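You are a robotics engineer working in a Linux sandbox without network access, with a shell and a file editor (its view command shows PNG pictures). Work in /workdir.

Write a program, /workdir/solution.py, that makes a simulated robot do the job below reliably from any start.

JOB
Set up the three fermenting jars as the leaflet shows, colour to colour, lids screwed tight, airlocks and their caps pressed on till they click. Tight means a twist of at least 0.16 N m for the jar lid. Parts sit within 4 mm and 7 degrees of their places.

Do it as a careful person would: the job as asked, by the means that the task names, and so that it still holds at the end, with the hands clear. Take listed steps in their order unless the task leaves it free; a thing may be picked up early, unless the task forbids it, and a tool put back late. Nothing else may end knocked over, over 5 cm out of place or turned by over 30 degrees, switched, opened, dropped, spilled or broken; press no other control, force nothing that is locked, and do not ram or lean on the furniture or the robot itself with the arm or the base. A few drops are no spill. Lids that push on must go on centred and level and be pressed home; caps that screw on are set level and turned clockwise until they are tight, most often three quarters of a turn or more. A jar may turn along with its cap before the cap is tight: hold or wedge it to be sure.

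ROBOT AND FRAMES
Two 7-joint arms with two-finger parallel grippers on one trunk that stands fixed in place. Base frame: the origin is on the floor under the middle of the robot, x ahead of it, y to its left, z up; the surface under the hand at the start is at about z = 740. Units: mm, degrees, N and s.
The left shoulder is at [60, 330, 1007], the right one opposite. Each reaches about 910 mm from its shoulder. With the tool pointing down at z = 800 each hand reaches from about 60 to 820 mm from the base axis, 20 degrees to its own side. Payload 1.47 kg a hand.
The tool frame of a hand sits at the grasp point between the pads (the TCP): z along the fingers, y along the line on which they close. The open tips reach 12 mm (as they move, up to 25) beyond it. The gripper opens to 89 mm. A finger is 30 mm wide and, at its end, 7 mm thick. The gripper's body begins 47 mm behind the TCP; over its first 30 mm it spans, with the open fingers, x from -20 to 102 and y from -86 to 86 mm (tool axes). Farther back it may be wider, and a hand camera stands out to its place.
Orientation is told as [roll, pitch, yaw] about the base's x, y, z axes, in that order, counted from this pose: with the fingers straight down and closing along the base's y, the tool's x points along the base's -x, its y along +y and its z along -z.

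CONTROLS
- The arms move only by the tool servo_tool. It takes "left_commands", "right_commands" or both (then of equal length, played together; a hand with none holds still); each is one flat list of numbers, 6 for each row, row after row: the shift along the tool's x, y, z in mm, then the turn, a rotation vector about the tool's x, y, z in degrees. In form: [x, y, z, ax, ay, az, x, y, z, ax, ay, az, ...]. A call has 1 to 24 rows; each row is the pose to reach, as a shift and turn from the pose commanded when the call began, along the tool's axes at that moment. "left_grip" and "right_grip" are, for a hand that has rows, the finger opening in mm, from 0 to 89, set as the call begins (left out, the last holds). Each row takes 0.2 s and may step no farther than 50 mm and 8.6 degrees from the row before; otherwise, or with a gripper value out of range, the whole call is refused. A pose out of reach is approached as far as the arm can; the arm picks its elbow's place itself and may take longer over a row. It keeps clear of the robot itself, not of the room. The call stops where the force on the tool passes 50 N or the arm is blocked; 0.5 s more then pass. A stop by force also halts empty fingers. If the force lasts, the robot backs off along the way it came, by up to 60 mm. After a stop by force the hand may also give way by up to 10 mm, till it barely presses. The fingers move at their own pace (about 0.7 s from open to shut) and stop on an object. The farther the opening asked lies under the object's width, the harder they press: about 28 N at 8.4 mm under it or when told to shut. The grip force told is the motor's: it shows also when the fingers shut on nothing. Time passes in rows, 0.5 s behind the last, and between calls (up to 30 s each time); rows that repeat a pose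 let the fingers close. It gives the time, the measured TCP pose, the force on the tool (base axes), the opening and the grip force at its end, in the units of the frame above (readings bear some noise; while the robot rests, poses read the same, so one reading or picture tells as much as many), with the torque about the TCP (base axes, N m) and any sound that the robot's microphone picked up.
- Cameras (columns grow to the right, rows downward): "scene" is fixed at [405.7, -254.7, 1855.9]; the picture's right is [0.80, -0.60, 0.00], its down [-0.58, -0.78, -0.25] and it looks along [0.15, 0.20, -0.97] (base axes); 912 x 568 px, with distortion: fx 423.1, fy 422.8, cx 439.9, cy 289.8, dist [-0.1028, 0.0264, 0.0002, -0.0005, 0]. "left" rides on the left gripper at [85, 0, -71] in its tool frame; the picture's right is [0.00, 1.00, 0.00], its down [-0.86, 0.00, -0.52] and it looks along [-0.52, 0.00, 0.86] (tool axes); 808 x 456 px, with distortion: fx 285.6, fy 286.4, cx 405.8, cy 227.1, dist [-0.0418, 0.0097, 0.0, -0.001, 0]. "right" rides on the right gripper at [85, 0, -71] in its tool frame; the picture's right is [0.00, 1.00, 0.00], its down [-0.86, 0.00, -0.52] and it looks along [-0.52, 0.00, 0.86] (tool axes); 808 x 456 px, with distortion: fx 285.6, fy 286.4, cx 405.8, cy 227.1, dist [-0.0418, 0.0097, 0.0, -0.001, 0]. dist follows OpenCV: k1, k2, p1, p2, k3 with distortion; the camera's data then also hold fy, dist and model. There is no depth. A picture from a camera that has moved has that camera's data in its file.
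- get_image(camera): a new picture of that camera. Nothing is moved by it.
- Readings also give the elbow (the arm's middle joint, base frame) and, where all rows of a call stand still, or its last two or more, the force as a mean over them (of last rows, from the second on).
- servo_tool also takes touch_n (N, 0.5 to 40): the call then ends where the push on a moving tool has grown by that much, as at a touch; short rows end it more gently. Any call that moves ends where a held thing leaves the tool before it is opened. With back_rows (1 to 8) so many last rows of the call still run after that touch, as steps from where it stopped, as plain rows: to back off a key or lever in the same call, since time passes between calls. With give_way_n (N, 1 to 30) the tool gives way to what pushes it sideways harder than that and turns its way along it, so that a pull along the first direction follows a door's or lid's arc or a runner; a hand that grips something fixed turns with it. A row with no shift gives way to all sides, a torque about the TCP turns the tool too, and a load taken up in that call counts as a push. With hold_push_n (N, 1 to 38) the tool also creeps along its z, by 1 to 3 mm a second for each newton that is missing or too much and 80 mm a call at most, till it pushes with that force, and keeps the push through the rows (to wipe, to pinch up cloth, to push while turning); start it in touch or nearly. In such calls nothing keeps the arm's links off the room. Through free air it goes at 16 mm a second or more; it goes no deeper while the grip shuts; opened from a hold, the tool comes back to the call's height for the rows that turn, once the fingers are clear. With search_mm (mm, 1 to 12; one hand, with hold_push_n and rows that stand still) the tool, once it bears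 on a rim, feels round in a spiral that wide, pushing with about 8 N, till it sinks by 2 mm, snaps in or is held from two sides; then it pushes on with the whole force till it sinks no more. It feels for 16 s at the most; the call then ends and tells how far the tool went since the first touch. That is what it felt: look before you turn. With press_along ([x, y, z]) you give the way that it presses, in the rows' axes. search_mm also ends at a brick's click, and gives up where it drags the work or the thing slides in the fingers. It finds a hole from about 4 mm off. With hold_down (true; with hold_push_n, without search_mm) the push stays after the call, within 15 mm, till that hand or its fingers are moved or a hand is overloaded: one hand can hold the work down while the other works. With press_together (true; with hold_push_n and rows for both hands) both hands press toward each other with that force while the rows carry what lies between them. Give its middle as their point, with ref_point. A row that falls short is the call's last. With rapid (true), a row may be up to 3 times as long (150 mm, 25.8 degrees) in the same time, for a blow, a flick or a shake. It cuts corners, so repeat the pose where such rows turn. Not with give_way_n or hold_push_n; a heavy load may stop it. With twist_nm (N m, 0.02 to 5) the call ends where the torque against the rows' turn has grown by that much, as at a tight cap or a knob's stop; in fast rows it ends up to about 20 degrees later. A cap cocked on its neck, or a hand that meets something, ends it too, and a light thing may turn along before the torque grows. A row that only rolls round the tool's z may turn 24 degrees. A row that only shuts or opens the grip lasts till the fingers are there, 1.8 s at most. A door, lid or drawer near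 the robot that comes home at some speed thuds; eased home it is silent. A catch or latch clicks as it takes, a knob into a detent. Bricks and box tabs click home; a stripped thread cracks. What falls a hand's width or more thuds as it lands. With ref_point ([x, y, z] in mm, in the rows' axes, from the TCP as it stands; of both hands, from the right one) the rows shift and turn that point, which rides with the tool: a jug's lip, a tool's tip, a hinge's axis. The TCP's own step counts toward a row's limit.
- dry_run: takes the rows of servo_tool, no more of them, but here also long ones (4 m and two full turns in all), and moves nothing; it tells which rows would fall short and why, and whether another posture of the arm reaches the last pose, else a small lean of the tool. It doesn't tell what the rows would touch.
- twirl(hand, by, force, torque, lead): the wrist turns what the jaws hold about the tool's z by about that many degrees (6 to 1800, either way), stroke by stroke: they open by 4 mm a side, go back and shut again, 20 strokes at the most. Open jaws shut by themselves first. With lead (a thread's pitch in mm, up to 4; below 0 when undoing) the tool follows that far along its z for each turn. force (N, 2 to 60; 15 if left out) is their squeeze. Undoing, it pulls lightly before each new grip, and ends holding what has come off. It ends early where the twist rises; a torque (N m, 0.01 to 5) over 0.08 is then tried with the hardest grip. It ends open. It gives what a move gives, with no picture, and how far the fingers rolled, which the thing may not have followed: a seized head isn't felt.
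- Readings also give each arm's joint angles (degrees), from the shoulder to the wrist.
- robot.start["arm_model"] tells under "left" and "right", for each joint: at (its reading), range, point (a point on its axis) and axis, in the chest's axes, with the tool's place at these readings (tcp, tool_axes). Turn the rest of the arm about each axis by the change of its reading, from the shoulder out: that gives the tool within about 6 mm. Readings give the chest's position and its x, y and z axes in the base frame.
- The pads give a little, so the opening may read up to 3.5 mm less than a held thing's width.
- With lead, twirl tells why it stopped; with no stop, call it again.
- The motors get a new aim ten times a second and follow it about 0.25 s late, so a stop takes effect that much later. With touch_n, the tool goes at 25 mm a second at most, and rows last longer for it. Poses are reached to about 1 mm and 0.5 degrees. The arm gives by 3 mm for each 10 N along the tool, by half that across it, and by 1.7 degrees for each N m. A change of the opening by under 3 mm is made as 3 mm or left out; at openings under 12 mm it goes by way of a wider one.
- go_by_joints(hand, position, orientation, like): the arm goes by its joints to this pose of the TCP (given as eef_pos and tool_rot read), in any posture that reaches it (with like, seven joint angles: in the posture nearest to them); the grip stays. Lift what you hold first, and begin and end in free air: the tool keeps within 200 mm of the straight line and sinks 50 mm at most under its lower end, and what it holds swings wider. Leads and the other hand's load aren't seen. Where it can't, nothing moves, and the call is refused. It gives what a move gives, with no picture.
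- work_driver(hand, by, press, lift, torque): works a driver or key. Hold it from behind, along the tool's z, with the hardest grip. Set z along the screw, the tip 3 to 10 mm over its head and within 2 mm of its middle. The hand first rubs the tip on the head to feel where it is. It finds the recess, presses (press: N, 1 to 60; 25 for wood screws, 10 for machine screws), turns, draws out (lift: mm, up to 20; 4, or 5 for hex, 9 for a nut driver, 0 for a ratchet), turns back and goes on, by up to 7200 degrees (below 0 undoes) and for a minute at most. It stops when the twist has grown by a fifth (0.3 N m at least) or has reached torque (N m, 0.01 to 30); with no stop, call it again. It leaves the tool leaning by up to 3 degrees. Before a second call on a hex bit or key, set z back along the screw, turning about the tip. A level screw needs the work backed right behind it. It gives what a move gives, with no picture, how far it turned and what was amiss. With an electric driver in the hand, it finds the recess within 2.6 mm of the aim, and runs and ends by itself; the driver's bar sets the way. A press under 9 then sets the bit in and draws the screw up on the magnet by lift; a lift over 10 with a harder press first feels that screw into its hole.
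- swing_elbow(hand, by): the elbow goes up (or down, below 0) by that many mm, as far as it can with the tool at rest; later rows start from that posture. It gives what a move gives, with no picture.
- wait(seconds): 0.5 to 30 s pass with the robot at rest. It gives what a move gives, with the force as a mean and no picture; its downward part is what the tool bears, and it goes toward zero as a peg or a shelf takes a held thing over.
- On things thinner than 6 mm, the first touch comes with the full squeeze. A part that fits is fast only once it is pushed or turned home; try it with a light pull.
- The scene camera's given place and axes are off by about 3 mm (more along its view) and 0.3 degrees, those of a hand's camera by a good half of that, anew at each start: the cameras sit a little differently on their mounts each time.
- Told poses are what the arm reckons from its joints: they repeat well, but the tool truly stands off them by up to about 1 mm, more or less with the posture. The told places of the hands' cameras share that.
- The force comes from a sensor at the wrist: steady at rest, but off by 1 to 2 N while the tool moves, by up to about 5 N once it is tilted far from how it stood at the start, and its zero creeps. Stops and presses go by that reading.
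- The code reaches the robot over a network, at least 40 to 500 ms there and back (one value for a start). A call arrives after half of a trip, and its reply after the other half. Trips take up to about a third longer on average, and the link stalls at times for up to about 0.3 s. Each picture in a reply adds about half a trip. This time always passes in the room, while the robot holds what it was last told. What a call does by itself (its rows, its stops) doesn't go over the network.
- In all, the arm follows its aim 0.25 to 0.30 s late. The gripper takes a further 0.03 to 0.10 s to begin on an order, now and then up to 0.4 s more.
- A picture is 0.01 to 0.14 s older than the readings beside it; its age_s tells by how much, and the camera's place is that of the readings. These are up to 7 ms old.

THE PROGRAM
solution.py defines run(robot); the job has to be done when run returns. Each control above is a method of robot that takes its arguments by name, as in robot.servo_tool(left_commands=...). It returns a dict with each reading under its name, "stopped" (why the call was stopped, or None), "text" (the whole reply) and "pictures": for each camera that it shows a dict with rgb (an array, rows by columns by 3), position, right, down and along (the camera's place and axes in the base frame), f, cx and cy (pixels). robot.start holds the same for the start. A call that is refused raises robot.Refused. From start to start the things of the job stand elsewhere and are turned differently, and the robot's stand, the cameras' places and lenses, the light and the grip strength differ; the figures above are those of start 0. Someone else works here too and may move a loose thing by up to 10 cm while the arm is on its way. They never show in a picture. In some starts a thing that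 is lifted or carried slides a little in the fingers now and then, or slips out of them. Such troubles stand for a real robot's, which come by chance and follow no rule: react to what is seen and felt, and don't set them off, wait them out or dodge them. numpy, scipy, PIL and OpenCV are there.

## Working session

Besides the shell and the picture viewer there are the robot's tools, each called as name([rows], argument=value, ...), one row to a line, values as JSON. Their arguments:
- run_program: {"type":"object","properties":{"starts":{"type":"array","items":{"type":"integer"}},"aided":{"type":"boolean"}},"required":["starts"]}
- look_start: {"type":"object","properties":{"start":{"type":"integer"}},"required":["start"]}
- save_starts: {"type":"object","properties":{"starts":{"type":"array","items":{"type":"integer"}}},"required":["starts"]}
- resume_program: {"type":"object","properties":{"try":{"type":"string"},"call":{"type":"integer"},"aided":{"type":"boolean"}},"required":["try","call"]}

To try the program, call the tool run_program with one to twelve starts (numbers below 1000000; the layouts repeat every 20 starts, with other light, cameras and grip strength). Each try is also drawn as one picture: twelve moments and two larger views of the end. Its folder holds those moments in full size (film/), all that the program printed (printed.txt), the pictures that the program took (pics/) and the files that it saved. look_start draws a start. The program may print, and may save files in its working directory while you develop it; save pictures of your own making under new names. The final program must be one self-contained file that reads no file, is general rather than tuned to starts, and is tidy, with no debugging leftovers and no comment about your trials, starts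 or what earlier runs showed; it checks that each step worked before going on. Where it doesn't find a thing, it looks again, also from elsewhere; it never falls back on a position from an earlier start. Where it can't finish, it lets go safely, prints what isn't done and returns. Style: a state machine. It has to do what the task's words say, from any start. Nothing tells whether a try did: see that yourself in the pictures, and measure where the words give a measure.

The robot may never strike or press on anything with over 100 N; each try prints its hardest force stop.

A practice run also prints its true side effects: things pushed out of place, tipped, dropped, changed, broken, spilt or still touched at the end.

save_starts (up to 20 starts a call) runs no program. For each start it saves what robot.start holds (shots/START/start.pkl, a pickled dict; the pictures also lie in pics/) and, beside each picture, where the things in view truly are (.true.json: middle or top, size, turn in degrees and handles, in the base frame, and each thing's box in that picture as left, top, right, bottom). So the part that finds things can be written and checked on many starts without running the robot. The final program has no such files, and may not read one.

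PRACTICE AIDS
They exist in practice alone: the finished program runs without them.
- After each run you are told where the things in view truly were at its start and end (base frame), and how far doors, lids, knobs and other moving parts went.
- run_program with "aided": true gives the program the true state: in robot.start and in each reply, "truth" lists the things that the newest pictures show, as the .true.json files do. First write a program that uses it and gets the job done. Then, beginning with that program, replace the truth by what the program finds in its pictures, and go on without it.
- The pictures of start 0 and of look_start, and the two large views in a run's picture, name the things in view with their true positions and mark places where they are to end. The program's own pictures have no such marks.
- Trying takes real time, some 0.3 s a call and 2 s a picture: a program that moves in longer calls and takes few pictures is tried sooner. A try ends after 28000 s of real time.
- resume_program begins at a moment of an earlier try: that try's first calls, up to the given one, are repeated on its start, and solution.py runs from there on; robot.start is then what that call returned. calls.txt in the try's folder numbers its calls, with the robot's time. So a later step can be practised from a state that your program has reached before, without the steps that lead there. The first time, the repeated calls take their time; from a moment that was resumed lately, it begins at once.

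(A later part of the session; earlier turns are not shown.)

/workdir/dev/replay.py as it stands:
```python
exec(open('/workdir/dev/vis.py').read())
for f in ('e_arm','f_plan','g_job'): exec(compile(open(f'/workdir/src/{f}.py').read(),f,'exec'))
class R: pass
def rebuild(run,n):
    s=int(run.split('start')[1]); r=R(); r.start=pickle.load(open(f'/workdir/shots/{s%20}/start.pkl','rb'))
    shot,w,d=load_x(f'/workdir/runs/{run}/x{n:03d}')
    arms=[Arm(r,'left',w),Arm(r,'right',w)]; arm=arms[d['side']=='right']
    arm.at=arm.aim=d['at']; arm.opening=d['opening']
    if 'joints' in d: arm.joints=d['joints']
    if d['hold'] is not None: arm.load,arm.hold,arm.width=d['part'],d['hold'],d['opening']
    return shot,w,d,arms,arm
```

```bash
cd /workdir && cat src/e_arm*
```

```text
# ---------------------------------------------------------------- an arm

FLANGE, WRIST_OFFSET, UPPER_ARM, FOREARM = 247.0, 76.0, 297.0, 351.5
FOREARM_SKEW = 12.5
REACH_MARGIN, LEAST_BEND = 6.0, 10.0
PLAIN_POSTURE = [0, -5, 0, 115, 0, 70, 0]
IN_HAND = np.array([0.3, 0.1, 0.3, 0.1, 0.8, 0.1])
WELL_HELD = 0.24    # the least edge score of a load that sits as it is thought to
BODY = np.vstack([skin(piece, 16) for piece in BODY_PIECES]
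                 + [dots(46, -back, 12) for back in range(160, 300, 22)])

# Poses of the tool in a part's frame, with the fingers shut to a width across its axis.
Grips = namedtuple("Grips", "width poses")


@cache
def hand_points(opening):
    return np.vstack([BODY, *(skin(piece, 8) for piece in finger_pieces(opening))])


def placed(frames, points):
    """The points as each of the frames carries them (frames x points x 3)."""
    frames = np.asarray(frames)
    return points @ frames[..., :3, :3].swapaxes(-1, -2) + frames[..., None, :3, 3]


def line(start, end, step, sweep=None):
    """Poses from one to another, a step apart at most, turning by the sweep about the vertical."""
    (yaw, lean), (end_yaw, end_lean) = yaw_and_lean(start[:3, :3]), yaw_and_lean(end[:3, :3])
    sweep = wrap(end_yaw - yaw) if sweep is None else sweep
    shift = end[:3, 3] - start[:3, 3]
    count = int(1 + max(norm(shift) / step, np.hypot(sweep, norm(end_lean - lean)) / 7.5))
    return [pose(start[:3, 3] + share * shift,
                 tool_axes(yaw + share * sweep, lean + share * (end_lean - lean)))
            for share in np.arange(1, count + 1) / count]


class Linkage:
    """The joints of an arm: what it reaches, and how it will move to get there."""

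    def __init__(self, start, side):
        model = start["arm_model"][side]
        chest = pose(start["chest position"], orthogonal(np.transpose(start["chest axes"])))
        self.sign = 1 if side == "left" else -1
        self.places = apply(chest, model["point"])
        self.axes = unit(np.array(model["axis"]) @ chest[:3, :3].T)
        self.tool = chest @ pose(model["tcp"], orthogonal(np.transpose(model["tool_axes"])))
        self.readings, self.limits = np.array(model["at"]), np.array(model["range"]).T
        self.shoulder = self.places[0]

    def to_flange(self, frames):
        return frames[..., :3, 3] - FLANGE * frames[..., :3, 2] - self.shoulder

    def spare_reach(self, frames):
        span = self.to_flange(frames)
        along = np.sum(span * frames[..., :3, 2], -1)
        across = np.sqrt(np.sum(span ** 2, -1) - along ** 2)
        return UPPER_ARM + FOREARM - np.hypot(along, across - WRIST_OFFSET)

    def bend(self, frames):
        """About how far the tool is bent from the forearm, with the elbow up."""
        span, z = self.to_flange(frames), frames[..., :3, 2]
        forearm = span
        for _ in range(3):
            wrist = span - WRIST_OFFSET * unit(np.cross(np.cross(z, forearm), z))
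            along = (norm(wrist) + (FOREARM ** 2 - UPPER_ARM ** 2) / norm(wrist))[..., None] / 2
            down = unit(np.cross(np.cross(UP, wrist), wrist))
            forearm = along * unit(wrist) + np.sqrt((FOREARM ** 2 - along ** 2).clip(0)) * down
        return angle_between(forearm, z) - FOREARM_SKEW

    def twist(self, frames):
        """About how far the wrist is turned from the middle of its range."""
        x, z = frames[..., :3, 0], frames[..., :3, 2]
        level = x - (z - UP) * (x[..., 2] / (z[..., 2] - 1 - 1e-9))[..., None]
        return wrap(heading(level) - heading(self.to_flange(frames)))

    def within_reach(self, frame):
        """The pose, leant outward and at last drawn inward till the arm reaches it."""
        outward = unit(self.to_flange(frame) * (1, 1, 0))
        lean = pose(axes=turn(0.5 * np.cross(outward, UP)))
        while self.spare_reach(frame) < REACH_MARGIN - 1:
            if angle_between(frame[:3, 2], -UP) < 60:
                frame = pose(frame[:3, 3], (lean @ frame)[:3, :3])
            else:
                frame = shifted(frame, -outward)
        return frame

    def untwisted(self, frame, limit=135):
        twist = self.twist(frame)
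        return pose(frame[:3, 3], turn(UP * (np.clip(twist, -limit, limit) - twist)) @ frame[:3, :3])

    def chain(self, joints):
        """The tool's pose, and the places and the axes of the joints, at given readings."""
        axes, shift, places, directions = np.eye(3), np.zeros(3), [], []
        turns = turn(self.axes * (joints - self.readings)[:, None])
        for place, axis, own in zip(self.places, self.axes, turns):
            places.append(axes @ place + shift)
            directions.append(axes @ axis)
            axes = axes @ own
            shift = places[-1] - axes @ place
        return pose(shift, axes) @ self.tool, np.array(places), np.array(directions)

    def elbow_swing(self, places):
        """The elbow's angle from its highest place, the way it swings, and its radius."""
        span = unit(places[4] - self.shoulder)
        out = places[3] - self.shoulder
        out = out - span * (out @ span)
        top = unit(UP - span * span[2])
        angle = np.degrees(np.arctan2(np.cross(out, top) @ span, out @ top))
        return angle, unit(np.cross(span, out)), norm(out)

    def follow(self, joints, goal, plain):
        """The joints after the least motion to a pose nearby, kept to the plain posture or not."""
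        for _ in range(3):
            tool, places, axes = self.chain(joints)
            effects = np.vstack([np.cross(axes, tool[:3, 3] - places).T, 300 * axes.T,
                                 30 * plain * np.eye(7)[2]])
            errors = np.r_[goal[:3, 3] - tool[:3, 3],
                           300 * np.radians(turn_vector(goal[:3, :3] @ tool[:3, :3].T)),
                           30 * plain * np.radians(np.clip(-joints[2], -4, 4))]
            damped = effects @ effects.T + 15 ** 2 * np.eye(7)
            joints = joints + np.degrees(effects.T @ np.linalg.solve(damped, errors))
        return joints

    def forearm(self, joints):
        """The middles of balls, 50 mm in radius, that cover the wrist and the forearm."""
        _, places, axes = self.chain(joints)
        along = unit(places[3] - places[4])
        along = axes[4] * np.sign(axes[4] @ along)
        return [places[4] + back * along + aside * axes[5]
                for back in range(0, 340, 55) for aside in (-45, 0, 45)]


class Arm:
    """An arm with its hand and camera, and what the hand holds."""

    def __init__(self, robot, side, world):
        self.robot, self.side, self.world = robot, side, world
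        self.linkage, self.camera = Linkage(robot.start, side), Camera()
        self.sign = self.linkage.sign
        self.load = self.hold = None
        self.width, self.clicked = 0.0, False
        self.read(robot.start)
        self.aim = self.at

    def read(self, reply):
        side = self.side
        axes = Rotation.from_euler("xyz", reply[side + "_tool_rot"], degrees=True).as_matrix()
        self.at = pose(reply[side + "_eef_pos"], axes @ TOOL_DOWN)
        self.joints = np.array(reply[side + "_joint angles"])
        self.opening, self.force = reply[side + "_opening"], np.array(reply[side + "_wrist_force"])
        self.clicked |= any(word in str(reply.get("heard")) for word in ("snap", "click"))
        if self.load:
            self.load.pose = self.at @ self.hold
        return reply

    def servo(self, frames, grip=None, **options):
        """Plays poses as rows. Tells why it was stopped, if it was."""
        rows = np.concatenate([step_between(self.aim, frame) for frame in frames])
        options[self.side + "_commands"] = rows.tolist()
        if grip is not None:
            options[self.side + "_grip"] = float(np.clip(grip, 0, 89))
        stopped = self.read(self.robot.servo_tool(**options))["stopped"]
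        self.aim = self.at if stopped else frames[-1]
        return stopped

    def move(self, frames, grip=None):
        """Follows poses through free air, and keeps the elbow up and away from the room."""
        while frames:
            self.raise_elbow()
            rows = frames[:self.safe_rows(frames[:22])]
            frames = frames[len(rows):]
            stopped = self.servo(rows + rows[-1:] * (0 if frames else 2), grip)
            if not (stopped or frames) and 3 < self.shortfall() < 15:
                self.aim = self.at
                stopped = self.servo(line(self.aim, rows[-1], 20) + rows[-1:] * 2)
            if stopped or self.shortfall() > (15 if frames else 5):
                self.aim = self.at
                raise Trouble(f"the {self.side} arm did not get there ({stopped})")

    def shortfall(self):
        return norm(self.at[:3, 3] - self.aim[:3, 3])

    def raise_elbow(self):
        places = self.linkage.chain(self.joints)[1]
        angle, _, radius = self.linkage.elbow_swing(places)
        if abs(angle) > 30 or self.sign * places[3, 1] > 410:
            drop = radius * (1 - np.cos(np.radians(angle)))
            self.read(self.robot.swing_elbow(hand=self.side, by=float(drop + 10)))

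    def safe_rows(self, frames):
        joints = self.joints
        for count, frame in enumerate(frames):
            joints = self.linkage.follow(joints, frame, plain=False)
            places = self.linkage.chain(joints)[1]
            if count and (abs(self.linkage.elbow_swing(places)[0]) > 45
                          or self.sign * places[3, 1] > 450):
                return count
        return len(frames)

    def outline(self):
        """Points all over the hand and its load, in the tool's frame."""
        points = hand_points(round(self.opening))
        return np.vstack([points, apply(self.hold, self.load.shape.points)]) if self.load else points

    def route(self, goal, step=40.0):
        """Poses that lead up, across above everything, and down to the goal."""
        linkage, start = self.linkage, self.aim
        wrist = self.sign * self.joints[6]
        sweep = (linkage.twist(goal) - wrist - wrap(linkage.twist(start) - wrist)
                 + heading(linkage.to_flange(goal)) - heading(linkage.to_flange(start)))
        ends = [start, goal]
        while True:
            across = [linkage.within_reach(frame) for frame in [ends[0], *line(*ends, step, sweep)]]
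            points = placed(across, self.outline()[::3]).reshape(-1, 3)
            lack = np.max(self.world.roof(points, self.load) - points[:, 2])
            if lack < 2:
                break
            level = min(end[2, 3] for end in ends) + min(lack, 25)
            ends = [shifted(end, UP * max(level - end[2, 3], 0)) for end in ends]
        way = line(start, ends[0], step) + across if ends[0][2, 3] > start[2, 3] else across[1:]
        if ends[1][2, 3] > goal[2, 3]:
            near = shifted(goal, UP * min(ends[1][2, 3] - goal[2, 3], 50))
            way += [ends[1], *line(ends[1], near, step), *line(near, goal, 18)]
        return self.rows_through(way)

    def rows_through(self, frames):
        way = [self.aim, *map(self.linkage.within_reach, frames)]
        return [row for here, there in zip(way, way[1:]) for row in line(here, there, 48)]

    def reaches(self, goal):
        """Whether the joints allow the way to a pose, with the forearm clear of things."""
        joints, balls = self.joints, []
        low, high = self.linkage.limits + [[8], [-12]]
        low[5] = LEAST_BEND
        low, high = np.minimum(low, joints - 4), np.maximum(high, joints + 4)
        for frame in self.route(goal):
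            joints = self.linkage.follow(joints, frame, plain=True)
            miss = step_between(self.linkage.chain(joints)[0], frame)
            if norm(miss) > 8 or np.any(joints < low) or np.any(joints > high):
                return False
            balls += self.linkage.forearm(joints)
        balls = np.array(balls)
        return balls[:, 2].min() > TABLE + 55 and all(
            thing.distance(balls).min() > 50 for thing in self.world.known(self.load))

    def go(self, goal, grip=None):
        self.move(self.route(goal, 32.0 if self.load else 45.0), grip)

    def step_to(self, goal):
        if self.linkage.spare_reach(goal) < 0:
            raise Trouble(f"the {self.side} arm is too short")
        self.move(line(self.aim, goal, 20))

    def rise(self, by):
        self.move(self.rows_through(line(self.aim, shifted(self.aim, UP * by), 20)))

    def back_off(self):
        """Rises a little from wherever the hand has come to rest, even if it leans on something."""
        self.aim = self.at
        self.servo([shifted(self.aim, UP * 12)] * 3)
        self.aim = self.at

    def lower(self, goal, force, step=4.0):
        """Goes straight down to a pose, or till it touches with a force. Tells whether it did."""
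        self.aim = self.at
        depth = self.at[2, 3] - goal[2, 3]
        frames = line(shifted(goal, UP * depth), goal, max(step, depth / 21))
        stopped = self.servo(frames + frames[-1:], touch_n=force)
        if stopped and "as much as was asked" in stopped:
            self.aim = shifted(goal, UP * (self.at[2, 3] - goal[2, 3]))
        elif stopped:
            raise Trouble(f"the {self.side} hand was stopped ({stopped})")
        return bool(stopped)

    def press(self):
        """Presses straight down, more firmly each time, till something clicks."""
        for force in (28, 38):
            if not self.clicked and not self.lower(shifted(self.aim, -force * UP), force, step=1.0):
                self.servo([shifted(self.aim, UP * (self.at[2, 3] - self.aim[2, 3]))] * 2)

    def drag(self, by):
        """Draws what lies under the fingertips along the table."""
        frames = line(self.aim, shifted(self.aim, by), 2)
        self.servo([self.aim] * 4 + frames + frames[-1:] * 3, hold_push_n=7,
                   press_along=(-self.aim[2, :3]).tolist())
        self.aim = self.at
        self.let_go()

    def twirl(self, by, torque):
        """Turns what is between the fingers. Tells how far, and whether it ended at the torque."""
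        reply = self.robot.twirl(hand=self.side, by=by, force=25, torque=torque, lead=3 * np.sign(by))
        self.read(reply)
        self.aim = self.at
        return abs(reply.get("fingers rolled", 0)), "torque asked" in str(reply["stopped"])

        self.servo([self.aim] * 2, opening)

    def take(self, part, grip, width):
        self.width = width
        self.set_grip(width - 10)
        if not self.holds():
            self.set_grip(max(self.opening, width) + 9)
            raise Trouble(f"the fingers missed the {part.name}")
        self.load, self.hold = part, inverse(grip)

    @property
    def grips(self):
        return Grips(self.width, inverse(self.hold)[None])

    def holds(self):
        return max(self.width - 5, 1.2) < self.opening < self.width + 3.5

    def let_go(self):
        self.load = None
        self.set_grip(self.opening + 9)

    def check_load(self, shot):
        """Finds how the load sits in the fingers, if that shows. Tells how far it has slid or turned."""
        part, axes, others = self.load, self.at[:3, :3], self.world.known(self.load)
        if not self.holds():
            raise Trouble(f"the {part.name} has left the fingers")
        slides = np.array([(x, 0, z) for x in range(-12, 13) for z in range(-8, 17)]) @ axes.T
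        pads, angles = self.at @ pose(15 * UP), np.arange(-24, 25, 4)
        frames = [nudged(pads, (0, 0, 0, 0, angle, 0)) @ inverse(pads) @ part.pose for angle in angles]
        table = np.array([edge_scores([shot], part.shape, frame, others, slides) for frame in frames])
        table -= 0.008 * np.abs(slides[:, 2]) + 0.025 * norm(slides[:, :2]) + 0.01 * np.abs(angles)[:, None]
        angle, slide = np.unravel_index(table.argmax(), table.shape)
        part.pose = shifted(frames[angle], slides[slide])
        adjust([(part, [shot], IN_HAND)], others, axes=axes)
        before, part.score = self.hold, edge_scores([shot], part.shape, part.pose, others)[0]
        if part.score > WELL_HELD:
            self.hold = inverse(self.at) @ part.pose
        part.pose = self.at @ self.hold
        return norm(step_between(inverse(before), inverse(self.hold)))

    def look(self):
        self.aim = self.at
        picture = self.robot.get_image(camera=self.side)["pictures"][self.side]
        return Shot(picture, self.camera, self.opening)

    def view(self, point, yaw=None):
        """Takes a picture with the tool pointing down, at a point or as near above it as is safe."""
        yaw = yaw_and_lean(self.aim[:3, :3])[0] if yaw is None else yaw
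        frame = self.linkage.within_reach(self.linkage.untwisted(pose(point, tool_axes(yaw))))
        points = apply(frame, self.outline())
        lack = np.max(self.world.roof(points, self.load) - points[:, 2], initial=0)
        self.go(shifted(frame, UP * lack))
        return self.look()

    def views_around(self, point, height):
        """Pictures of a place from three sides."""
        ahead = heading(point - self.linkage.shoulder) + 180
        return [self.view(np.r_[point[:2], TABLE + height], ahead + twist) for twist in (-120, 0, 120)]

    @property
    def crooked(self):
        return abs(self.joints[2]) > 55 or self.joints[5] < LEAST_BEND

    def straighten(self):
        """Brings the arm back to the plain posture, with its elbow over the line to the hand."""
        place = [480, 280 * self.sign, 1070]
        self.go(pose(place, tool_axes(180)))
        with suppress(self.robot.Refused):
            self.read(self.robot.go_by_joints(hand=self.side, position=place, orientation=[0, 0, 180],
                                              like=PLAIN_POSTURE))
        self.aim = self.at

    def park(self):
        goal = pose((470, 460 * self.sign, 1010), tool_axes(180 + 18 * self.sign))
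        if norm(self.aim[:3, 3] - goal[:3, 3]) > 20:
            if self.crooked:
                self.straighten()
            self.go(goal)
```

```bash
cd /workdir && cat src/f_plan*; cat /tmp/k2.py
```

```text
# ---------------------------------------------------------------- grips and plans

TILTS = (0, 15, -15, 30, -30, 45, -45, 53, 60)
HOVER = 65.0
PLAY = 14.0
RELAY_COST = 3.0
DRAG = 26.0


def grips(width, height, tilts=TILTS, depth=0.0, aside=10.0):
    """Grips in which the axis meets the pads at a height, and at a depth from their tips.

    With no depth, that is the height of the fingers' lowest corner, and tilted fingers reach
    aside of the axis.
    """
    poses = []
    for tilt in tilts:
        axes, off = turn((0, tilt, 0)) @ TOOL_DOWN, 0 if depth else aside * np.clip(tilt / 20, -1, 1)
        lift = 0 if depth else (15 - abs(off)) * abs(np.sin(np.radians(tilt)))
        poses.append(pose(UP * (height + lift) - axes @ (-off, 0, fingertip(width) - depth), axes))
    return Grips(width, np.array(poses))


def grips_all_round(width, height, depth=5.0, yaw=0):
    """Grips from every side, with the middle or a corner of the pads."""
    return Grips(width, np.array([upright(0, yaw) @ grip @ pose((aside, 0, 0))
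                                  for grip in grips(width, height, range(-180, 180, 5), depth).poses
                                  for aside in (0, -7, 7, -11, 11)]))


@dataclass(frozen=True, eq=False)
class Fitting:
    """How a part is held and how it goes into its place. Heights count from that place."""

    grips: Grips
    rescues: list           # the grips that pick it up after a fall, or out of a corner
    entry: float            # where it begins to go in
    seated: float           # below which it is in
    drop: float = 0.0       # where the fingers are about to meet the rim and let it slide down
    touch: float = 5.0      # the force that tells that it is down
    push: bool = False      # whether it may be pressed home while it is held
    screws: bool = False
    top: float = 0.0        # where fingers press on it, if it has to click

    @property
    def fastens(self):
        return self.screws or self.top > 0


JAR_FITTING = Fitting(grips(55.4, 48, depth=12), [grips_all_round(55.4, 36, 14)],
                      entry=18, seated=6, touch=6)
WEIGHT_FITTING = Fitting(grips(13.8, 15.5), [grips_all_round(36, 5.5)],
                         entry=28.5, seated=19, drop=14.5, touch=4)
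LID_FITTING = Fitting(grips(52, 2.5), [grips_all_round(52, 7)], entry=12.5, seated=9, screws=True)
LID_SCREWING = [grips(52, 2.5, tilts, aside=0) for tilts in ([0], [2, -2], [4, -4])]
CUP_FITTING = Fitting(grips(33.6, 49, (-45, -60, -35, -90, -105, 90, 105, 120, 135), depth=6),
                      [grips_all_round(33.6, height, 6) for height in (49, 33, 65)],
                      entry=9.5, seated=4.5, push=True, top=71.8)
BELL_FITTING = Fitting(grips(18.8, 22), [grips_all_round(18.8, height, 4) for height in (23, 8)],
                       entry=38.5, seated=23.5, drop=18, touch=4)
CAP_FITTING = Fitting(grips(39.4, 2.5), [grips_all_round(39.4, 3, 4)],
                      entry=9, seated=5.5, touch=12, top=11.5)
SLATE_FITTING = Fitting(grips(5.8, 47, depth=10),
                        [grips_all_round(5.8, 43, 12), grips_all_round(45.6, 29, 4, yaw=90)],
                        entry=18, seated=9)
TAMPER_FITTING = Fitting(grips(24, 107, depth=10), [grips_all_round(18, 62, 7)], entry=18, seated=8)


def nearest_stance(shape, frame, near):
    """A frame, turned about its z to lie nearest to another while the shape looks the same."""
    axes = (inverse(frame) @ near)[:3, :3]
    yaw = heading((turn(swing(axes[:, 2], UP)) @ axes)[:, 0])
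    return frame @ upright(0, round(yaw / shape.period) * shape.period if shape.period else yaw)


# Tool poses (grips x turns of the part), and what each would cost each arm.
Options = namedtuple("Options", "grips frames costs")
# An arm, its grip and the tool's poses. With a spot, that is where the part is set down.
Choice = namedtuple("Choice", "cost arm width grip frames spot", defaults=[None])


class Planner:
    """Chooses arms and grips that are within reach and clear of everything."""

    def __init__(self, world, arms):
        self.world, self.arms = world, arms

    def room(self, frames, opening, besides):
        """How far the hand stays from things at each pose; below zero if it meets table or wall."""
        (_, back), (right, left) = self.world.table
        room = np.full(len(frames), -1.0)
        for first in range(0, len(frames), 64):
            points = placed(frames[first:first + 64], hand_points(round(opening)))
            inside = np.flatnonzero((points[..., 2].min(1) > TABLE + 1.5) & (points[..., 0].max(1) < back)
                                    & (points[..., 1].min(1) > right - 60) & (points[..., 1].max(1) < left + 60))
            if len(inside):
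                room[first + inside] = self.world.clearance(points[inside], *besides)
        return room

    def options(self, part, frame, grips, play=PLAY, above=40, besides=()):
        """The ways to hold a part at a frame, with the hand free to open and to rise from there."""
        turns = np.array([upright(0, yaw) for yaw in np.arange(0, 360, part.shape.period or 7.5)])
        frames = (frame @ turns)[None] @ grips.poses[:, None]
        raised = upright(UP * above) @ frames
        lean = angle_between(frames[..., :3, 2], -UP)
        costs = []
        for arm in self.arms:
            spare = np.minimum(arm.linkage.spare_reach(frames), arm.linkage.spare_reach(raised))
            twist = np.abs(arm.linkage.twist(frames))
            across = -np.minimum(arm.sign * frames[..., 1, 3],
                                 arm.sign * (frames[..., 1, 3] - FLANGE * frames[..., 1, 2]))
            able = ((spare > REACH_MARGIN) & (twist < 152) & (across < 310) & (lean < 62)
                    & (np.abs(frames[..., 2, 1]) < 0.3))
            cost = ((lean / 38) ** 2 + 4 * frames[..., 2, 1] ** 2 + 0.4 * (twist / 150) ** 4
                    + 0.7 * np.exp(-spare.clip(0) / 15) + across.clip(0) / 400
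                    + 2.5 * np.exp((LEAST_BEND - arm.linkage.bend(frames)) / 7))
            costs.append(np.where(able, cost, np.inf))
        costs = np.array(costs)
        able = np.isfinite(costs).any(0)
        if able.any():
            room = self.room(frames[able], grips.width + play, (part, *besides))
            costs[:, able] += np.where(room > 2.5, 3 * np.exp(-room / 5), np.inf)
        return Options(grips, frames, costs)

    def leaving(self, task, part, grips):
        fitting = task.fitting
        return self.options(part, shifted(task.goal, UP * fitting.drop), grips, 8,
                            fitting.entry - fitting.drop + 12, [task.support])

    @staticmethod
    def least_costs(*ends):
        return sum(end.costs.min(2) for end in ends)

    def choose(self, *ends, only=None, rather=None):
        """The cheapest arm and grip that serve all ends and that the joints allow."""
        for _ in range(40):
            totals = self.least_costs(*ends)
            totals[[only not in (None, arm) for arm in self.arms]] = np.inf
            totals[[rather is arm for arm in self.arms]] -= 0.4
            side, grip = np.unravel_index(totals.argmin(), totals.shape)
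            if np.isinf(totals[side, grip]):
                break
            arm, turns = self.arms[side], [end.costs[side, grip].argmin() for end in ends]
            frames = [end.frames[grip, index] for end, index in zip(ends, turns)]
            for end, index, frame in zip(ends, turns, frames):
                if not arm.reaches(frame):
                    end.costs[side, grip, index] = np.inf
                    break
            else:
                width, poses = ends[0].grips
                return Choice(totals[side, grip], arm, width, poses[grip], frames)
        return None

    def spots(self, part, rest, count=8):
        """Poses of a resting part in easy reach, with bare table around them, and near the stand."""
        places = table_grid((400, 661), (-400, 401), 20).reshape(-1, 3)
        free = np.min([thing.distance(places + 8 * UP) for thing in self.world.known(part)], 0)
        free -= part.shape.size
        appeal = np.where(free > 12, free.clip(0, 90) - 0.1 * norm(places - self.world.stand.middle), -np.inf)
        for _ in range(count):
            if appeal.max() > -np.inf:
                place = places[appeal.argmax()]
                appeal[norm(places - place) < 100] = -np.inf
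                yield from (upright(place, yaw) @ rest for yaw in resting_turns(part.shape, rest, 22))

    def set_downs(self, part, rest, grips, *ends, only=None):
        """The ways to leave a part on a free spot."""
        for spot in self.spots(part, rest):
            choice = self.choose(*ends, self.options(part, spot, grips, 9, 30), only=only)
            if choice:
                yield choice._replace(spot=choice.frames[-1] @ inverse(choice.grip))

    def resting_place(self, arm):
        """A pose on a free spot in which an arm can leave its load, as laid out if possible."""
        part = arm.load
        for rest in (*part.shape.landings, part.shape.resting(part.pose[:3, :3])):
            for choice in self.set_downs(part, rest, arm.grips, only=arm):
                return choice.spot
        raise Trouble(f"there is no room to leave the {part.name}")

    def rescues(self, part, frame, fitting, rests):
        """The ways to bring a fallen part from a frame to one of some rests."""
        for rest, grips in itertools.product(rests, fitting.rescues):
            usable = np.isfinite(self.options(part, frame, grips).costs).any((0, 2))
            if usable.any():
                grips = grips._replace(poses=grips.poses[usable])
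                yield from self.set_downs(part, rest, grips, self.options(part, frame, grips))

    def right(self, part, fitting):
        """A move that sets a fallen part up, or tips it that way, or lays it where that can be done."""
        shape = part.shape
        better = [rest for rest in shape.landings + shape.falls if shape.tipped(rest) < part.tipped - 44]
        shifts = self.rescues(part, part.pose, fitting, [shape.resting(part.pose[:3, :3])])
        shifts = (shift for shift in shifts if any(self.rescues(part, shift.spot, fitting, better)))
        return next(itertools.chain(self.rescues(part, part.pose, fitting, better), shifts), None)

    def plan(self, task, part):
        """The first move on a part's way to its place."""
        if part.fallen:
            return self.right(part, task.fitting)
        grips = task.fitting.grips
        start, end = self.options(part, part.pose, grips), self.leaving(task, part, grips)
        best = self.choose(start, end)
        limit = (best.cost if best else np.inf) - RELAY_COST
        if self.least_costs(start).min() + self.least_costs(end).min() < limit:
            stops = [self.options(part, spot, grips) for spot in self.spots(part, part.shape.rest)]
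            costs = [self.least_costs(start, stop).min() + self.least_costs(stop, end).min()
                     for stop in stops]
            for index in np.argsort(costs)[:8]:
                first = self.choose(start, stops[index]) if costs[index] < limit else None
                second = first and self.choose(stops[index], end)
                if second and first.cost + second.cost < limit:
                    limit = first.cost + second.cost
                    best = first._replace(cost=limit + RELAY_COST,
                                          spot=first.frames[1] @ inverse(first.grip))
        if best is None and np.isfinite(end.costs).any():
            return next(self.rescues(part, part.pose, task.fitting, [part.shape.rest]), None)
        return best

    def blocker(self, task, part):
        """The loose part that leaves no way for another, at its pick or at its place."""
        ends = np.array([part.middle, task.goal[:3, 3]])
        near = sorted(self.world.loose(part), key=lambda other: other.distance(ends).min())[:3]
        poses, found = [other.pose for other in near], None
        for other in near:
            other.pose = None
            if self.plan(task, part):
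                found = other
                break
        for other, frame in zip(near, poses):
            other.pose = frame
        return found

    def set_aside(self, part, fitting):
        if part.fallen:
            return self.right(part, fitting)
        start = self.options(part, part.pose, fitting.grips)
        return next(self.set_downs(part, part.shape.rest, fitting.grips, start), None)

    def drag(self, part):
        """Fingertips on top of a part, and the shift that draws it farthest from other things."""
        points = apply(part.pose, part.shape.points)
        top = points[points[:, 2] > points[:, 2].max() - 1.5]
        top = np.r_[top[:, :2].mean(0), top[:, 2].max()]
        shifts = np.array(dots(DRAG, 0, 24))
        room = self.world.clearance(points + shifts[:, None], part)
        room += self.world.clearance(points + shifts[:, None] / 3, part)
        room -= 0.1 * norm(top + shifts - self.world.stand.middle)
        shift, tips = shifts[room.argmax()], grips(2, 0, aside=15)
        frame = upright(top - 0.2 * shift, heading(shift))
        start, end = (self.options(part, shifted(frame, by), tips, 0, 20) for by in (0, shift))
        return self.choose(start._replace(costs=start.costs + end.costs)), shift
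exec(open('/tmp/k1.py').read().split("ims=[]")[0])
def tumble(shots,shape,frame,others):
    trial=Thing('t',shape); best=(0,frame)
    shifts=np.array(list(itertools.product(range(-9,10,3),repeat=3)),float)
    for angle in (90,45,22,11):
        fits=[best]
        for axis in np.r_[np.eye(3),-np.eye(3),np.zeros((1,3))]:
            about=best[1]@pose(shape.middle)
            f=nudged(about,np.r_[0,0,0,axis*angle])@pose(-shape.middle)
            trial.pose=shifted(f,shifts[scores(shots,shape,f,others,shifts).argmax()])
            adjust([(trial,shots,FREE)],others)
            fits.append((scores(shots,shape,trial.pose,others)[0],trial.pose))
        best=max(fits,key=lambda f:f[0])
    return best
t0=time.time(); out=[tumble(shots,shape,fr,others) for sc,fr in res[:6]]; print(time.time()-t0)
for sc,fr in out: print(round(sc,2),apply(fr,shape.middle).round(),round(shape.tipped(fr)),round(heading(fr[:3,0])))
out.sort(key=lambda r:-r[0]); ims=[]
for sc,fr in out[:2]:
    part.pose=fr
    for s in shots[:4]: ims.append(zoom(s,[part],(601,-29,792),50,3,w.known()))
grid(ims,len(shots[:4]))
shot,w2,d,arms,arm=rebuild('021_start49',82); pl=Planner(w,arms)
for a in arms: a.world=w; a.joints=np.array(PLAIN_POSTURE,float); a.at=a.aim=a.linkage.chain(a.joints)[0]
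part.pose=out[0][1]; c=pl.plan(leaflet_steps(w)[6][0],part); print(c and (c.arm.side,c.cost,c.width,[f[:3,2].round(2) for f in c.frames],c.spot))
```

```bash
cd /workdir && cat src/c_vision*; cat /tmp/k1.py
```

```text
# ---------------------------------------------------------------- pictures

# Colours relative to the table's: a stretch in log(red / green) and log(blue / green), how far
# a colour may lie from it, and the range of its log brightness.
PALETTE = {
    "table": ((-0.02, -0.04), (0.0, 0.04), 0.04, (-0.4, 0.3)),
    "green": ((-0.68, -0.33), (-0.38, -0.05), 0.12, (-1.6, 0.3)),
    "purple": ((0.32, 0.85), (0.12, 0.60), 0.11, (-1.6, 0.3)),
    "orange": ((0.50, -0.62), (0.24, -0.22), 0.09, (-0.9, 0.4)),
    "cabbage": ((-0.23, -0.22), (-0.15, 0.00), 0.05, (-0.7, 0.5)),
    "beetroot": ((0.15, 0.22), (0.90, 0.60), 0.13, (-1.8, -0.25)),
    "carrot": ((0.15, -0.12), (0.42, -0.60), 0.10, (-0.9, 0.3)),
    "brown": ((0.11, -0.04), (0.20, -0.18), 0.05, (-0.8, 0.1)),
    "walnut": ((0.26, -0.03), (0.40, -0.22), 0.08, (-1.6, -0.3)),
    "stone": ((-0.06, 0.11), (-0.10, 0.18), 0.035, (-0.5, 0.5)),
    "white": ((-0.11, 0.23), (-0.15, 0.29), 0.04, (0.05, 1.0)),
    "black": ((-0.12, 0.25), (0.00, 0.05), 0.18, (-4.0, -0.6)),
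    "shade": ((0.00, 0.00), (0.25, -0.25), 0.20, (-4.0, -0.6)),
}
SIGHT_STEPS = np.cumsum(np.linspace(1.2, 12, 26))
STILL = np.zeros((1, 3))
ON_TABLE = np.array([8, 8, 0.01, 0.01, 0.01, 15])
FREE = np.array([6, 6, 4, 8, 8, 12])
MOUNT_SLACK = np.array([1.5, 1.5, 3.0, 0.2, 0.2, 0.2])


def sample(image, pixels):
    """The image at pixels (rows x columns x 2), interpolated."""
    return cv2.remap(image, pixels.astype(np.float32), None, cv2.INTER_LINEAR)


class Camera:
    """What has been learnt about a camera: how it sits on its mount, and the table's colour."""

    def __init__(self):
        self.error = np.zeros(6)
        self.table_colours = []


class Shot:
    """A picture from a hand's camera."""

    def __init__(self, picture, camera, opening):
        self.camera, self.picture = camera, picture
        axes = np.transpose([picture[name] for name in ("right", "down", "along")])
        self.told = pose(picture["position"], orthogonal(axes))
        self.tones = self.rgb() @ np.float32([[0.3, 0.8, 0.4], [0.5, -0.8, 0.4], [0.2, 0, -0.8]])
        self.recalibrate()
        self.clear = self.mask_hand(opening)
        self.note_table()
        self.likeness = {}

    def rgb(self):
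        return cv2.GaussianBlur(self.picture["rgb"].astype(np.float32), (0, 0), 0.7)

    def recalibrate(self):
        self.pose = nudged(self.told, self.camera.error)
        self.place = self.pose[:3, 3]

    def through_lens(self, local):
        picture = self.picture
        k1, k2, p1, p2, k3 = picture["dist"]
        depth = np.maximum(local[..., 2], 0.35 * norm(local) + 1e-6)
        x, y = local[..., 0] / depth, local[..., 1] / depth
        square = x * x + y * y
        scale = 1 + square * (k1 + square * (k2 + square * k3))
        return np.stack(
            [picture["cx"] + picture["f"] * (x * scale + 2 * p1 * x * y + p2 * (square + 2 * x * x)),
             picture["cy"] + picture["fy"] * (y * scale + p1 * (square + 2 * y * y) + 2 * p2 * x * y)],
            -1)

    def project(self, points):
        return self.through_lens((points - self.place) @ self.pose[:3, :3])

    def slopes(self, points):
        """How the pixels of points move with them (points x 2 x 3)."""
        moved = self.project(points[:, None] + 0.1 * np.eye(3)) - self.project(points)[:, None]
        return 10 * moved.transpose(0, 2, 1)

    def mask_hand(self, opening):
        mask = np.zeros(self.tones.shape[:2], np.uint8)
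        mask[3:-24, 3:-3] = 1
        for piece in finger_pieces(opening):
            pixels = self.through_lens(apply(inverse(CAMERA_MOUNT), skin(piece, 30)))
            cv2.fillConvexPoly(mask, cv2.convexHull(pixels.round().astype(np.int32)), 0)
        return cv2.erode(mask, np.ones((7, 7), np.uint8)).astype(bool)

    def covered(self, shape, frame):
        corners = cv2.convexHull(self.project(apply(frame, shape.points)).round().astype(np.int32))
        return cv2.fillConvexPoly(np.zeros(self.clear.shape, np.uint8), corners, 1)

    def without(self, things):
        """The pixels that show neither the hand nor one of the things."""
        return np.uint8(self.clear & (sum(self.covered(thing.shape, thing.pose) for thing in things) == 0))

    def at(self, image, pixels):
        """The image at the nearest pixels; those outside count as its border."""
        columns = pixels[..., 0].round().clip(0, image.shape[1] - 1).astype(int)
        rows = pixels[..., 1].round().clip(0, image.shape[0] - 1).astype(int)
        return image[rows, columns]

    def note_table(self):
        pixels = self.project(table_grid((300, 800), (-450, 450), 10).reshape(-1, 3))
        colours = self.at(self.rgb(), pixels[self.at(self.clear, pixels)])
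        if len(colours) > 600:
            self.camera.table_colours.append(np.median(colours, 0))

    @cached_property
    def shades(self):
        """Each pixel's colour and brightness, relative to the table around it."""
        logs = np.log((self.rgb() + 6) / np.float32(np.median(self.camera.table_colours, 0) + 6))
        red, blue, bright = logs[..., 0] - logs[..., 1], logs[..., 2] - logs[..., 1], logs.mean(2)
        table = ((np.hypot(red, blue) < 0.08) & self.clear).astype(np.float32)[::4, ::4]
        around = (cv2.GaussianBlur(bright[::4, ::4] * table, (0, 0), 10)
                  / (cv2.GaussianBlur(table, (0, 0), 10) + 0.01))
        return np.float16([red, blue, bright - cv2.resize(around, bright.shape[::-1])])

    def colour(self, name):
        """How much each pixel looks like a colour of the palette, from 0 to 255."""
        if name not in self.likeness:
            start, end, width, (dark, light) = PALETTE[name]
            red, blue, bright = np.float32(self.shades)
            red, blue, line = red - start[0], blue - start[1], np.float32(end) - np.float32(start)
            share = ((red * line[0] + blue * line[1]) / (line @ line)).clip(0, 1)
            off = ((red - share * line[0]) ** 2 + (blue - share * line[1]) ** 2) / width ** 2
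            off += ((bright - bright.clip(dark, light)) / 0.15) ** 2
            self.likeness[name] = np.uint8(255 * np.exp(-off / 2) * self.clear)
        return self.likeness[name]

    def shows(self, colour, points):
        """How much of a colour shows at points, from 0 to 1."""
        return self.at(self.colour(colour), self.project(points)) / 255

    @cached_property
    def grain(self):
        """The direction of the edges near each pixel as a doubled angle, by their strength."""
        sharp = self.tones - cv2.GaussianBlur(self.tones, (0, 0), 3)
        across, down = (cv2.Sobel(sharp, cv2.CV_32F, *order) / 8 for order in ((1, 0), (0, 1)))
        xx, yy, xy = (across * across).sum(2), (down * down).sum(2), (across * down).sum(2)
        xx, yy, xy = (cv2.GaussianBlur(part, (0, 0), 1.0) for part in (xx, yy, xy))
        grain = np.stack([xx - yy, 2 * xy], 2) / (xx + yy + 4)[..., None]
        return np.float16(cv2.GaussianBlur(grain, (0, 0), 0.8) * self.clear[..., None])

    def find_edges(self, pixels, normals, reach):
        """How far along each normal the nearest clear edge lies (pixels), and its strength."""
        steps = np.arange(-2 * reach - 3, 2 * reach + 3.5) / 2
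        tones = sample(self.tones, pixels[:, None] + normals[:, None] * steps[:, None])
        change, steps = norm(tones[:, 2:] - tones[:, :-2]), steps[2:-2]
        before, middle, after = change[:, :-2], change[:, 1:-1], change[:, 2:]
        strength = np.where((middle >= before) & (middle >= after), middle ** 2 / (middle ** 2 + 25), 0)
        best = np.argmax(strength * middle ** 0.5 * np.exp(-(steps / reach) ** 2), 1)
        chosen = np.arange(len(pixels)), best
        fine = (after - before) / np.maximum(4 * middle - 2 * (before + after), 1e-6)
        return steps[best] + 0.5 * fine[chosen].clip(-0.5, 0.5), strength[chosen]


def table_grid(xs, ys, spacing, height=TABLE):
    return np.stack(np.meshgrid(np.arange(*xs, spacing), np.arange(*ys, spacing), [height],
                                indexing="ij"), -1)[:, :, 0].astype(float)


# ---------------------------------------------------------------- matching shapes to pictures

Outline = namedtuple("Outline", "points pixels normals share")


def in_sight(shot, points, others):
    """Which points neither the hand nor one of the other things hides."""
    seen = shot.at(shot.clear, shot.project(points))
    rays = unit(shot.place - points)
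    for other in others:
        offsets = other.middle - points
        along = np.sum(offsets * rays, 1)
        near = seen & (norm(offsets - along.clip(0)[:, None] * rays) < other.shape.size)
        if near.any():
            spread = along[near, None] + np.linspace(-1, 1, 24) * other.shape.size
            steps = np.hstack([np.tile(SIGHT_STEPS[:8], (near.sum(), 1)), spread.clip(2)])
            probes = points[near, None] + rays[near, None] * steps[..., None]
            seen[near] = ~other.shape.hides(apply(inverse(other.pose), probes)).any(1)
    return seen


def outline(shot, shape, frame, others=()):
    """The edges that a shape shows in a picture, and what share of them isn't hidden."""
    eye = apply(inverse(frame), shot.place)
    points, tangents = shape.edges(eye)
    steps = np.r_[SIGHT_STEPS, -SIGHT_STEPS[:3 * shape.smooth]]
    facing = ~shape.hides(points[:, None] + unit(eye - points)[:, None] * steps[:, None]).any(1)
    points, tangents = apply(frame, points[facing]), tangents[facing] @ frame[:3, :3].T
    seen = in_sight(shot, points, others)
    points, tangents = points[seen], tangents[seen]
    pixels = shot.project(points)
    along = unit(shot.project(points + 0.2 * tangents) - pixels)
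    return Outline(points, pixels, along[:, ::-1] * (1, -1), seen.mean())


def worth(shot, shape, frame, others=()):
    """How good a look a picture gives of a shape: whole and near is best."""
    middle = apply(frame, shape.middle)
    points = apply(frame, shape.points[::max(1, len(shape.points) // 24)])
    return in_sight(shot, points, others).mean() ** 2 / max(norm(middle - shot.place), 200) ** 2


def best_shots(shots, shape, frame, others, count):
    values = np.array([worth(shot, shape, frame, others) for shot in shots])
    return [shots[i] for i in np.argsort(-values)[:count] if values[i] > 0.2 * values.max()]


def edge_scores(shots, shape, frame, others, shifts=STILL):
    """How well the edges match, from 0 to 1, for a shape shifted in a number of ways."""
    edges, count = np.zeros(len(shifts)), 20
    for shot in shots:
        line = outline(shot, shape, frame, others)
        pixels = line.pixels + np.einsum("pij,sj->spi", shot.slopes(line.points), shifts)
        x, y = line.normals.T
        edges += np.einsum("spi,pi->s", shot.at(shot.grain, pixels), np.c_[x * x - y * y, 2 * x * y])
        count += len(x)
    return np.maximum(edges / count, 0)


def scores(shots, shape, frame, others, shifts=STILL):
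    """How well edges and colours match together."""
    colours, count = np.zeros(len(shifts)), 1
    for shot in shots:
        for colour, points in shape.spots_from(apply(inverse(frame), shot.place) - shape.middle):
            points = apply(frame, points)
            points = points[in_sight(shot, points, others)]
            colours += shot.shows(colour, points + shifts[:, None]).sum(1)
            count += len(points)
    gain = shape.gain if shape.tipped(frame) > 45 else 1
    return gain * edge_scores(shots, shape, frame, others, shifts) * np.sqrt(colours / count + 0.02)


def snap(thing, shots, others):
    """Shifts and turns a thing a little on the table, to where its edges are sharpest."""
    shifts = table_grid((-7, 7.1), (-7, 7.1), 0.7, 0).reshape(-1, 3)
    yaws = sorted(range(-12, 13, 2), key=abs) if thing.shape.period or thing.pose[2, 2] < 0.99 else [0]
    frames = [turned_about(thing.pose, thing.middle, yaw) for yaw in yaws]
    table, counts = np.zeros((len(frames), len(shifts))), np.full((len(frames), 1), 20)
    for (index, frame), shot in itertools.product(enumerate(frames), shots):
        line = outline(shot, thing.shape, frame, others)
        if len(line.points):
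            pixels = line.pixels + np.einsum("pij,sj->spi", shot.slopes(line.points), shifts)
            across, along = (norm(sample(shot.tones, pixels + step) - sample(shot.tones, pixels - step)) ** 2
                             for step in (0.7 * line.normals, line.normals[:, ::-1] * (0.7, -0.7)))
            table[index] += ((across - along) / (across + along + 36)).sum(1)
            counts[index] += len(line.points)
    table = table / counts - 0.001 * norm(shifts)
    turn_index, shift_index = np.unravel_index(table.argmax(), table.shape)
    thing.pose = shifted(frames[turn_index], shifts[shift_index])
    adjust([(thing, shots, ON_TABLE)], others, reaches=(2, 1.5, 1.5))


def adjust(looks, others, cameras=(), axes=np.eye(3), reaches=(5, 3, 2, 1.5, 1.5)):
    """Moves things, and the given cameras on their mounts, till the edges fit the pictures.

    A look is a thing, its shots and how far it may shift and turn along the given axes.
    """
    slack = np.concatenate([look[2] for look in looks] + [MOUNT_SLACK] * len(cameras))
    total = np.concatenate([np.zeros(6 * len(looks))] + [camera.error for camera in cameras])
    for reach in reaches:
        normal, pull = np.diag(1 / slack ** 2), -total / slack ** 2
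        for index, (thing, shots, _) in enumerate(looks):
            for shot in shots:
                line = outline(shot, thing.shape, thing.pose, [o for o in others if o is not thing])
                if len(line.points) < 6:
                    continue
                offsets, strength = shot.find_edges(line.pixels, line.normals, reach)
                weights = strength / (1 + (2.5 * offsets / reach) ** 2) / (0.5 * reach) ** 2
                slopes = np.einsum("pi,pij->pj", line.normals, shot.slopes(line.points))
                rows = leverage(line.points, slopes, thing.middle, axes)
                columns = 6 * index + np.arange(6)
                if shot.camera in cameras:
                    rows = np.c_[rows, -leverage(line.points, slopes, shot.place, shot.pose[:3, :3])]
                    columns = np.r_[columns, 6 * (len(looks) + cameras.index(shot.camera)) + np.arange(6)]
                normal[np.ix_(columns, columns)] += (rows.T * weights) @ rows
                pull[columns] += rows.T @ (weights * offsets)
        steps = np.linalg.solve(normal, pull)
        total += steps
        for (thing, _, _), step in zip(looks, steps.reshape(-1, 6)):
            about = pose(thing.middle, axes)
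            thing.pose = nudged(about, step) @ inverse(about) @ thing.pose
        for camera, error in zip(cameras, total[6 * len(looks):].reshape(-1, 6)):
            camera.error = error.copy()
        for shot in {shot for look in looks for shot in look[1]}:
            shot.recalibrate()


def leverage(points, slopes, centre, axes):
    return np.c_[slopes @ axes, np.radians(np.cross(points - centre, slopes)) @ axes]


def resting_turns(shape, rest, step):
    """The yaws at which a resting shape looks different, so that its ends move by a step."""
    period = shape.period if abs(rest[2, 2]) > 0.99 else 360
    count = max(1, int(np.radians(period) * shape.size / step))
    return np.arange(count) * period / count


class Chart:
    """What the shots show of an area of the table, where no known thing is in the way."""

    CELL = 4

    def __init__(self, shots, area, known):
        self.shots, self.open = shots, [shot.without(known) for shot in shots]
        self.grid = table_grid(*area, self.CELL)
        self.sights, self.shares = {}, {}

    def sight(self, level):
        """For each shot the pixels of the grid at a height, and how much each of them counts."""
        if level not in self.sights:
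            points = (self.grid + UP * level).astype(np.float32)
            self.sights[level] = []
            for shot, mask in zip(self.shots, self.open):
                pixels = shot.project(points).astype(np.float32)
                near = sample(mask, pixels) * (350 / norm(points - shot.place).clip(300)) ** 3
                self.sights[level].append((shot, pixels, near.astype(np.float32)))
        return self.sights[level]

    def share(self, colour, height):
        """How much of a colour shows at each place of the grid, at some height over the table."""
        level = 14 * round(height / 14)
        if (colour, level) not in self.shares:
            sights = self.sight(level)
            total = sum(near * sample(shot.colour(colour), pixels) for shot, pixels, near in sights)
            share = total / 255 / (0.1 + sum(near for _, _, near in sights))
            self.shares[colour, level] = cv2.GaussianBlur(share, (0, 0), 0.7)
        return self.shares[colour, level]

    def pattern(self, colour, points):
        """For each place of the grid, the share of a colour at points given relative to it."""
        total = 0.0
        for x, y, height in points:
            shift = np.float32([[1, 0, round(-y / self.CELL)], [0, 1, round(-x / self.CELL)]])
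            total += cv2.warpAffine(self.share(colour, height), shift, self.grid.shape[1::-1],
                                    flags=cv2.INTER_NEAREST)
        return total / len(points)

    def seeds(self, shape, rest, count):
        """The places where the colours of a resting shape show best, with table around them."""
        outward = np.array(dots(1, 0, 12))
        extents = apply(rest, shape.points) @ outward.T
        around = (apply(rest, shape.points)[extents.argmax(0)] + 10 * outward) * (1, 1, 0)
        under = apply(rest, 0.8 * shape.points[::8] + 0.2 * shape.middle) * (1, 1, 0)
        peaks = 0.0
        for yaw in resting_turns(shape, rest, 10):
            frame = upright(0, yaw)
            shares = [self.pattern(colour, apply(frame @ rest, points)) + 0.02
                      for colour, points in shape.spots_from(rest[2, :3])]
            footprint = (self.pattern("table", apply(frame, around))
                         * (1 - self.pattern("table", apply(frame, under))))
            peaks = np.maximum(peaks, np.prod(shares, 0) ** (1 / len(shares)) * footprint)
        peaks[:6] = peaks[-6:] = peaks[:, :6] = peaks[:, -6:] = 0
        found, least = [], max(0.3 * peaks.max(), 0.015)
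        while len(found) < count and peaks.max() > least:
            found.append(self.grid[np.unravel_index(peaks.argmax(), peaks.shape)])
            peaks[norm(self.grid - found[-1]) < 16] = 0
        return found

    def bare_around(self, shape, frame):
        """How much of what borders on a shape is table, and not more of the same thing."""
        bare, count = 0.0, 1
        for shot, mask in zip(self.shots, self.open):
            inner, outer = (cv2.dilate(shot.covered(shape, frame), np.ones((size, size))) for size in (5, 13))
            border = (outer > inner) & (mask > 0)
            bare, count = bare + shot.colour("table")[border].sum() / 255, count + border.sum()
        return bare / count

    def table_area(self):
        """The ranges in x and y over which the table shows."""
        table = self.share("table", 0) > 0.5
        return np.array([np.array(places[count > 0.25 * count.max()][[0, -1]]) for places, count in
                         ((self.grid[:, 0, 0], table.sum(1)), (self.grid[0, :, 1], table.sum(0)))])


def match(shots, shape, rest, place, others, slack=ON_TABLE, radius=15.0, spacing=2.5):
    """Scores and poses of the best fits of a shape that rests near a place, one for each way round."""
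    frames = [upright(place, yaw) @ rest for yaw in resting_turns(shape, rest, 2.5 * spacing)]
    shots = best_shots(shots, shape, frames[0], others, 3)
    if not shots:
        return
    frames.sort(key=lambda frame: -colour_share(shots, shape, frame))
    shifts = table_grid((-radius, radius + 1), (-radius, radius + 1), spacing, 0).reshape(-1, 3)
    table = np.array([scores(shots, shape, frame, others, shifts) for frame in frames[:16]])
    turn_index, shift_index = np.unravel_index(table.argmax(), table.shape)
    trial = Thing("trial", shape)
    trial.pose = shifted(frames[turn_index], shifts[shift_index])
    for _ in range(2 if abs(rest[2, 2]) < 0.2 else 1):
        adjust([(trial, shots, slack)], others)
        yield scores(shots, shape, trial.pose, others)[0], trial.pose
        trial.pose = turned_about(trial.pose, trial.middle, 180)


def colour_share(shots, shape, frame):
    return sum(shot.shows(colour, apply(frame, points)).sum()
               for shot in shots for colour, points in shape.spots_from(frame[2, :3]))


def share_at(shots, colour, points):
    """How much of a colour the shots show at points, on average."""
    return (sum(shot.shows(colour, points) for shot in shots)
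            / (0.5 + sum(shot.at(shot.clear, shot.project(points)).astype(int) for shot in shots)))
exec(open('/workdir/dev/replay.py').read())
ns=[int(a) for a in sys.argv[1:]]
L=[load_x(f'/workdir/runs/021_start49/x{n:03d}') for n in ns]; shots=[l[0] for l in L]; w=L[0][1]; part=w.slate; part.pose=None; shape=part.shape
others=w.known()
t0=time.time()
chart=Chart(shots,square(w.stand.middle,200),w.known(w.stand,w.rack))
res=[]
def seeds(chart,shape,rest,count):
    peaks=0.0
    for yaw in resting_turns(shape,rest,10):
        frame=upright(0,yaw)
        shares=[chart.pattern(c,apply(frame@rest,p))+0.02 for c,p in shape.spots_from(rest[2,:3])]
        peaks=np.maximum(peaks,np.prod(shares,0)**(1/len(shares)))
    peaks[w.stand.distance(chart.grid+5*UP)>10]=0
    found=[]
    while len(found)<count and peaks.max()>0.1:
        found.append(chart.grid[np.unravel_index(peaks.argmax(),peaks.shape)]); peaks[norm(chart.grid-found[-1])<16]=0
    return found
for slant in (shape.rest,*shape.falls,*shape.slants):
  for h in (18,29.5):
    rest=shifted(slant,UP*h)
    for place in seeds(chart,shape,rest,2):
        for sc,fr in match(shots,shape,rest,place,others,FREE): res.append((sc,fr))
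res.sort(key=lambda r:-r[0]); print(len(res),time.time()-t0)
ims=[]
for sc,fr in res[:8]: print(round(sc,2),apply(fr,shape.middle).round(),round(shape.tipped(fr)),round(heading(fr[:3,0])))
for sc,fr in res[:3]:
    part.pose=fr
    for s in shots[:4]: ims.append(zoom(s,[part],(601,-29,792),50,3,w.known()))
grid(ims,len(shots[:4]))
```

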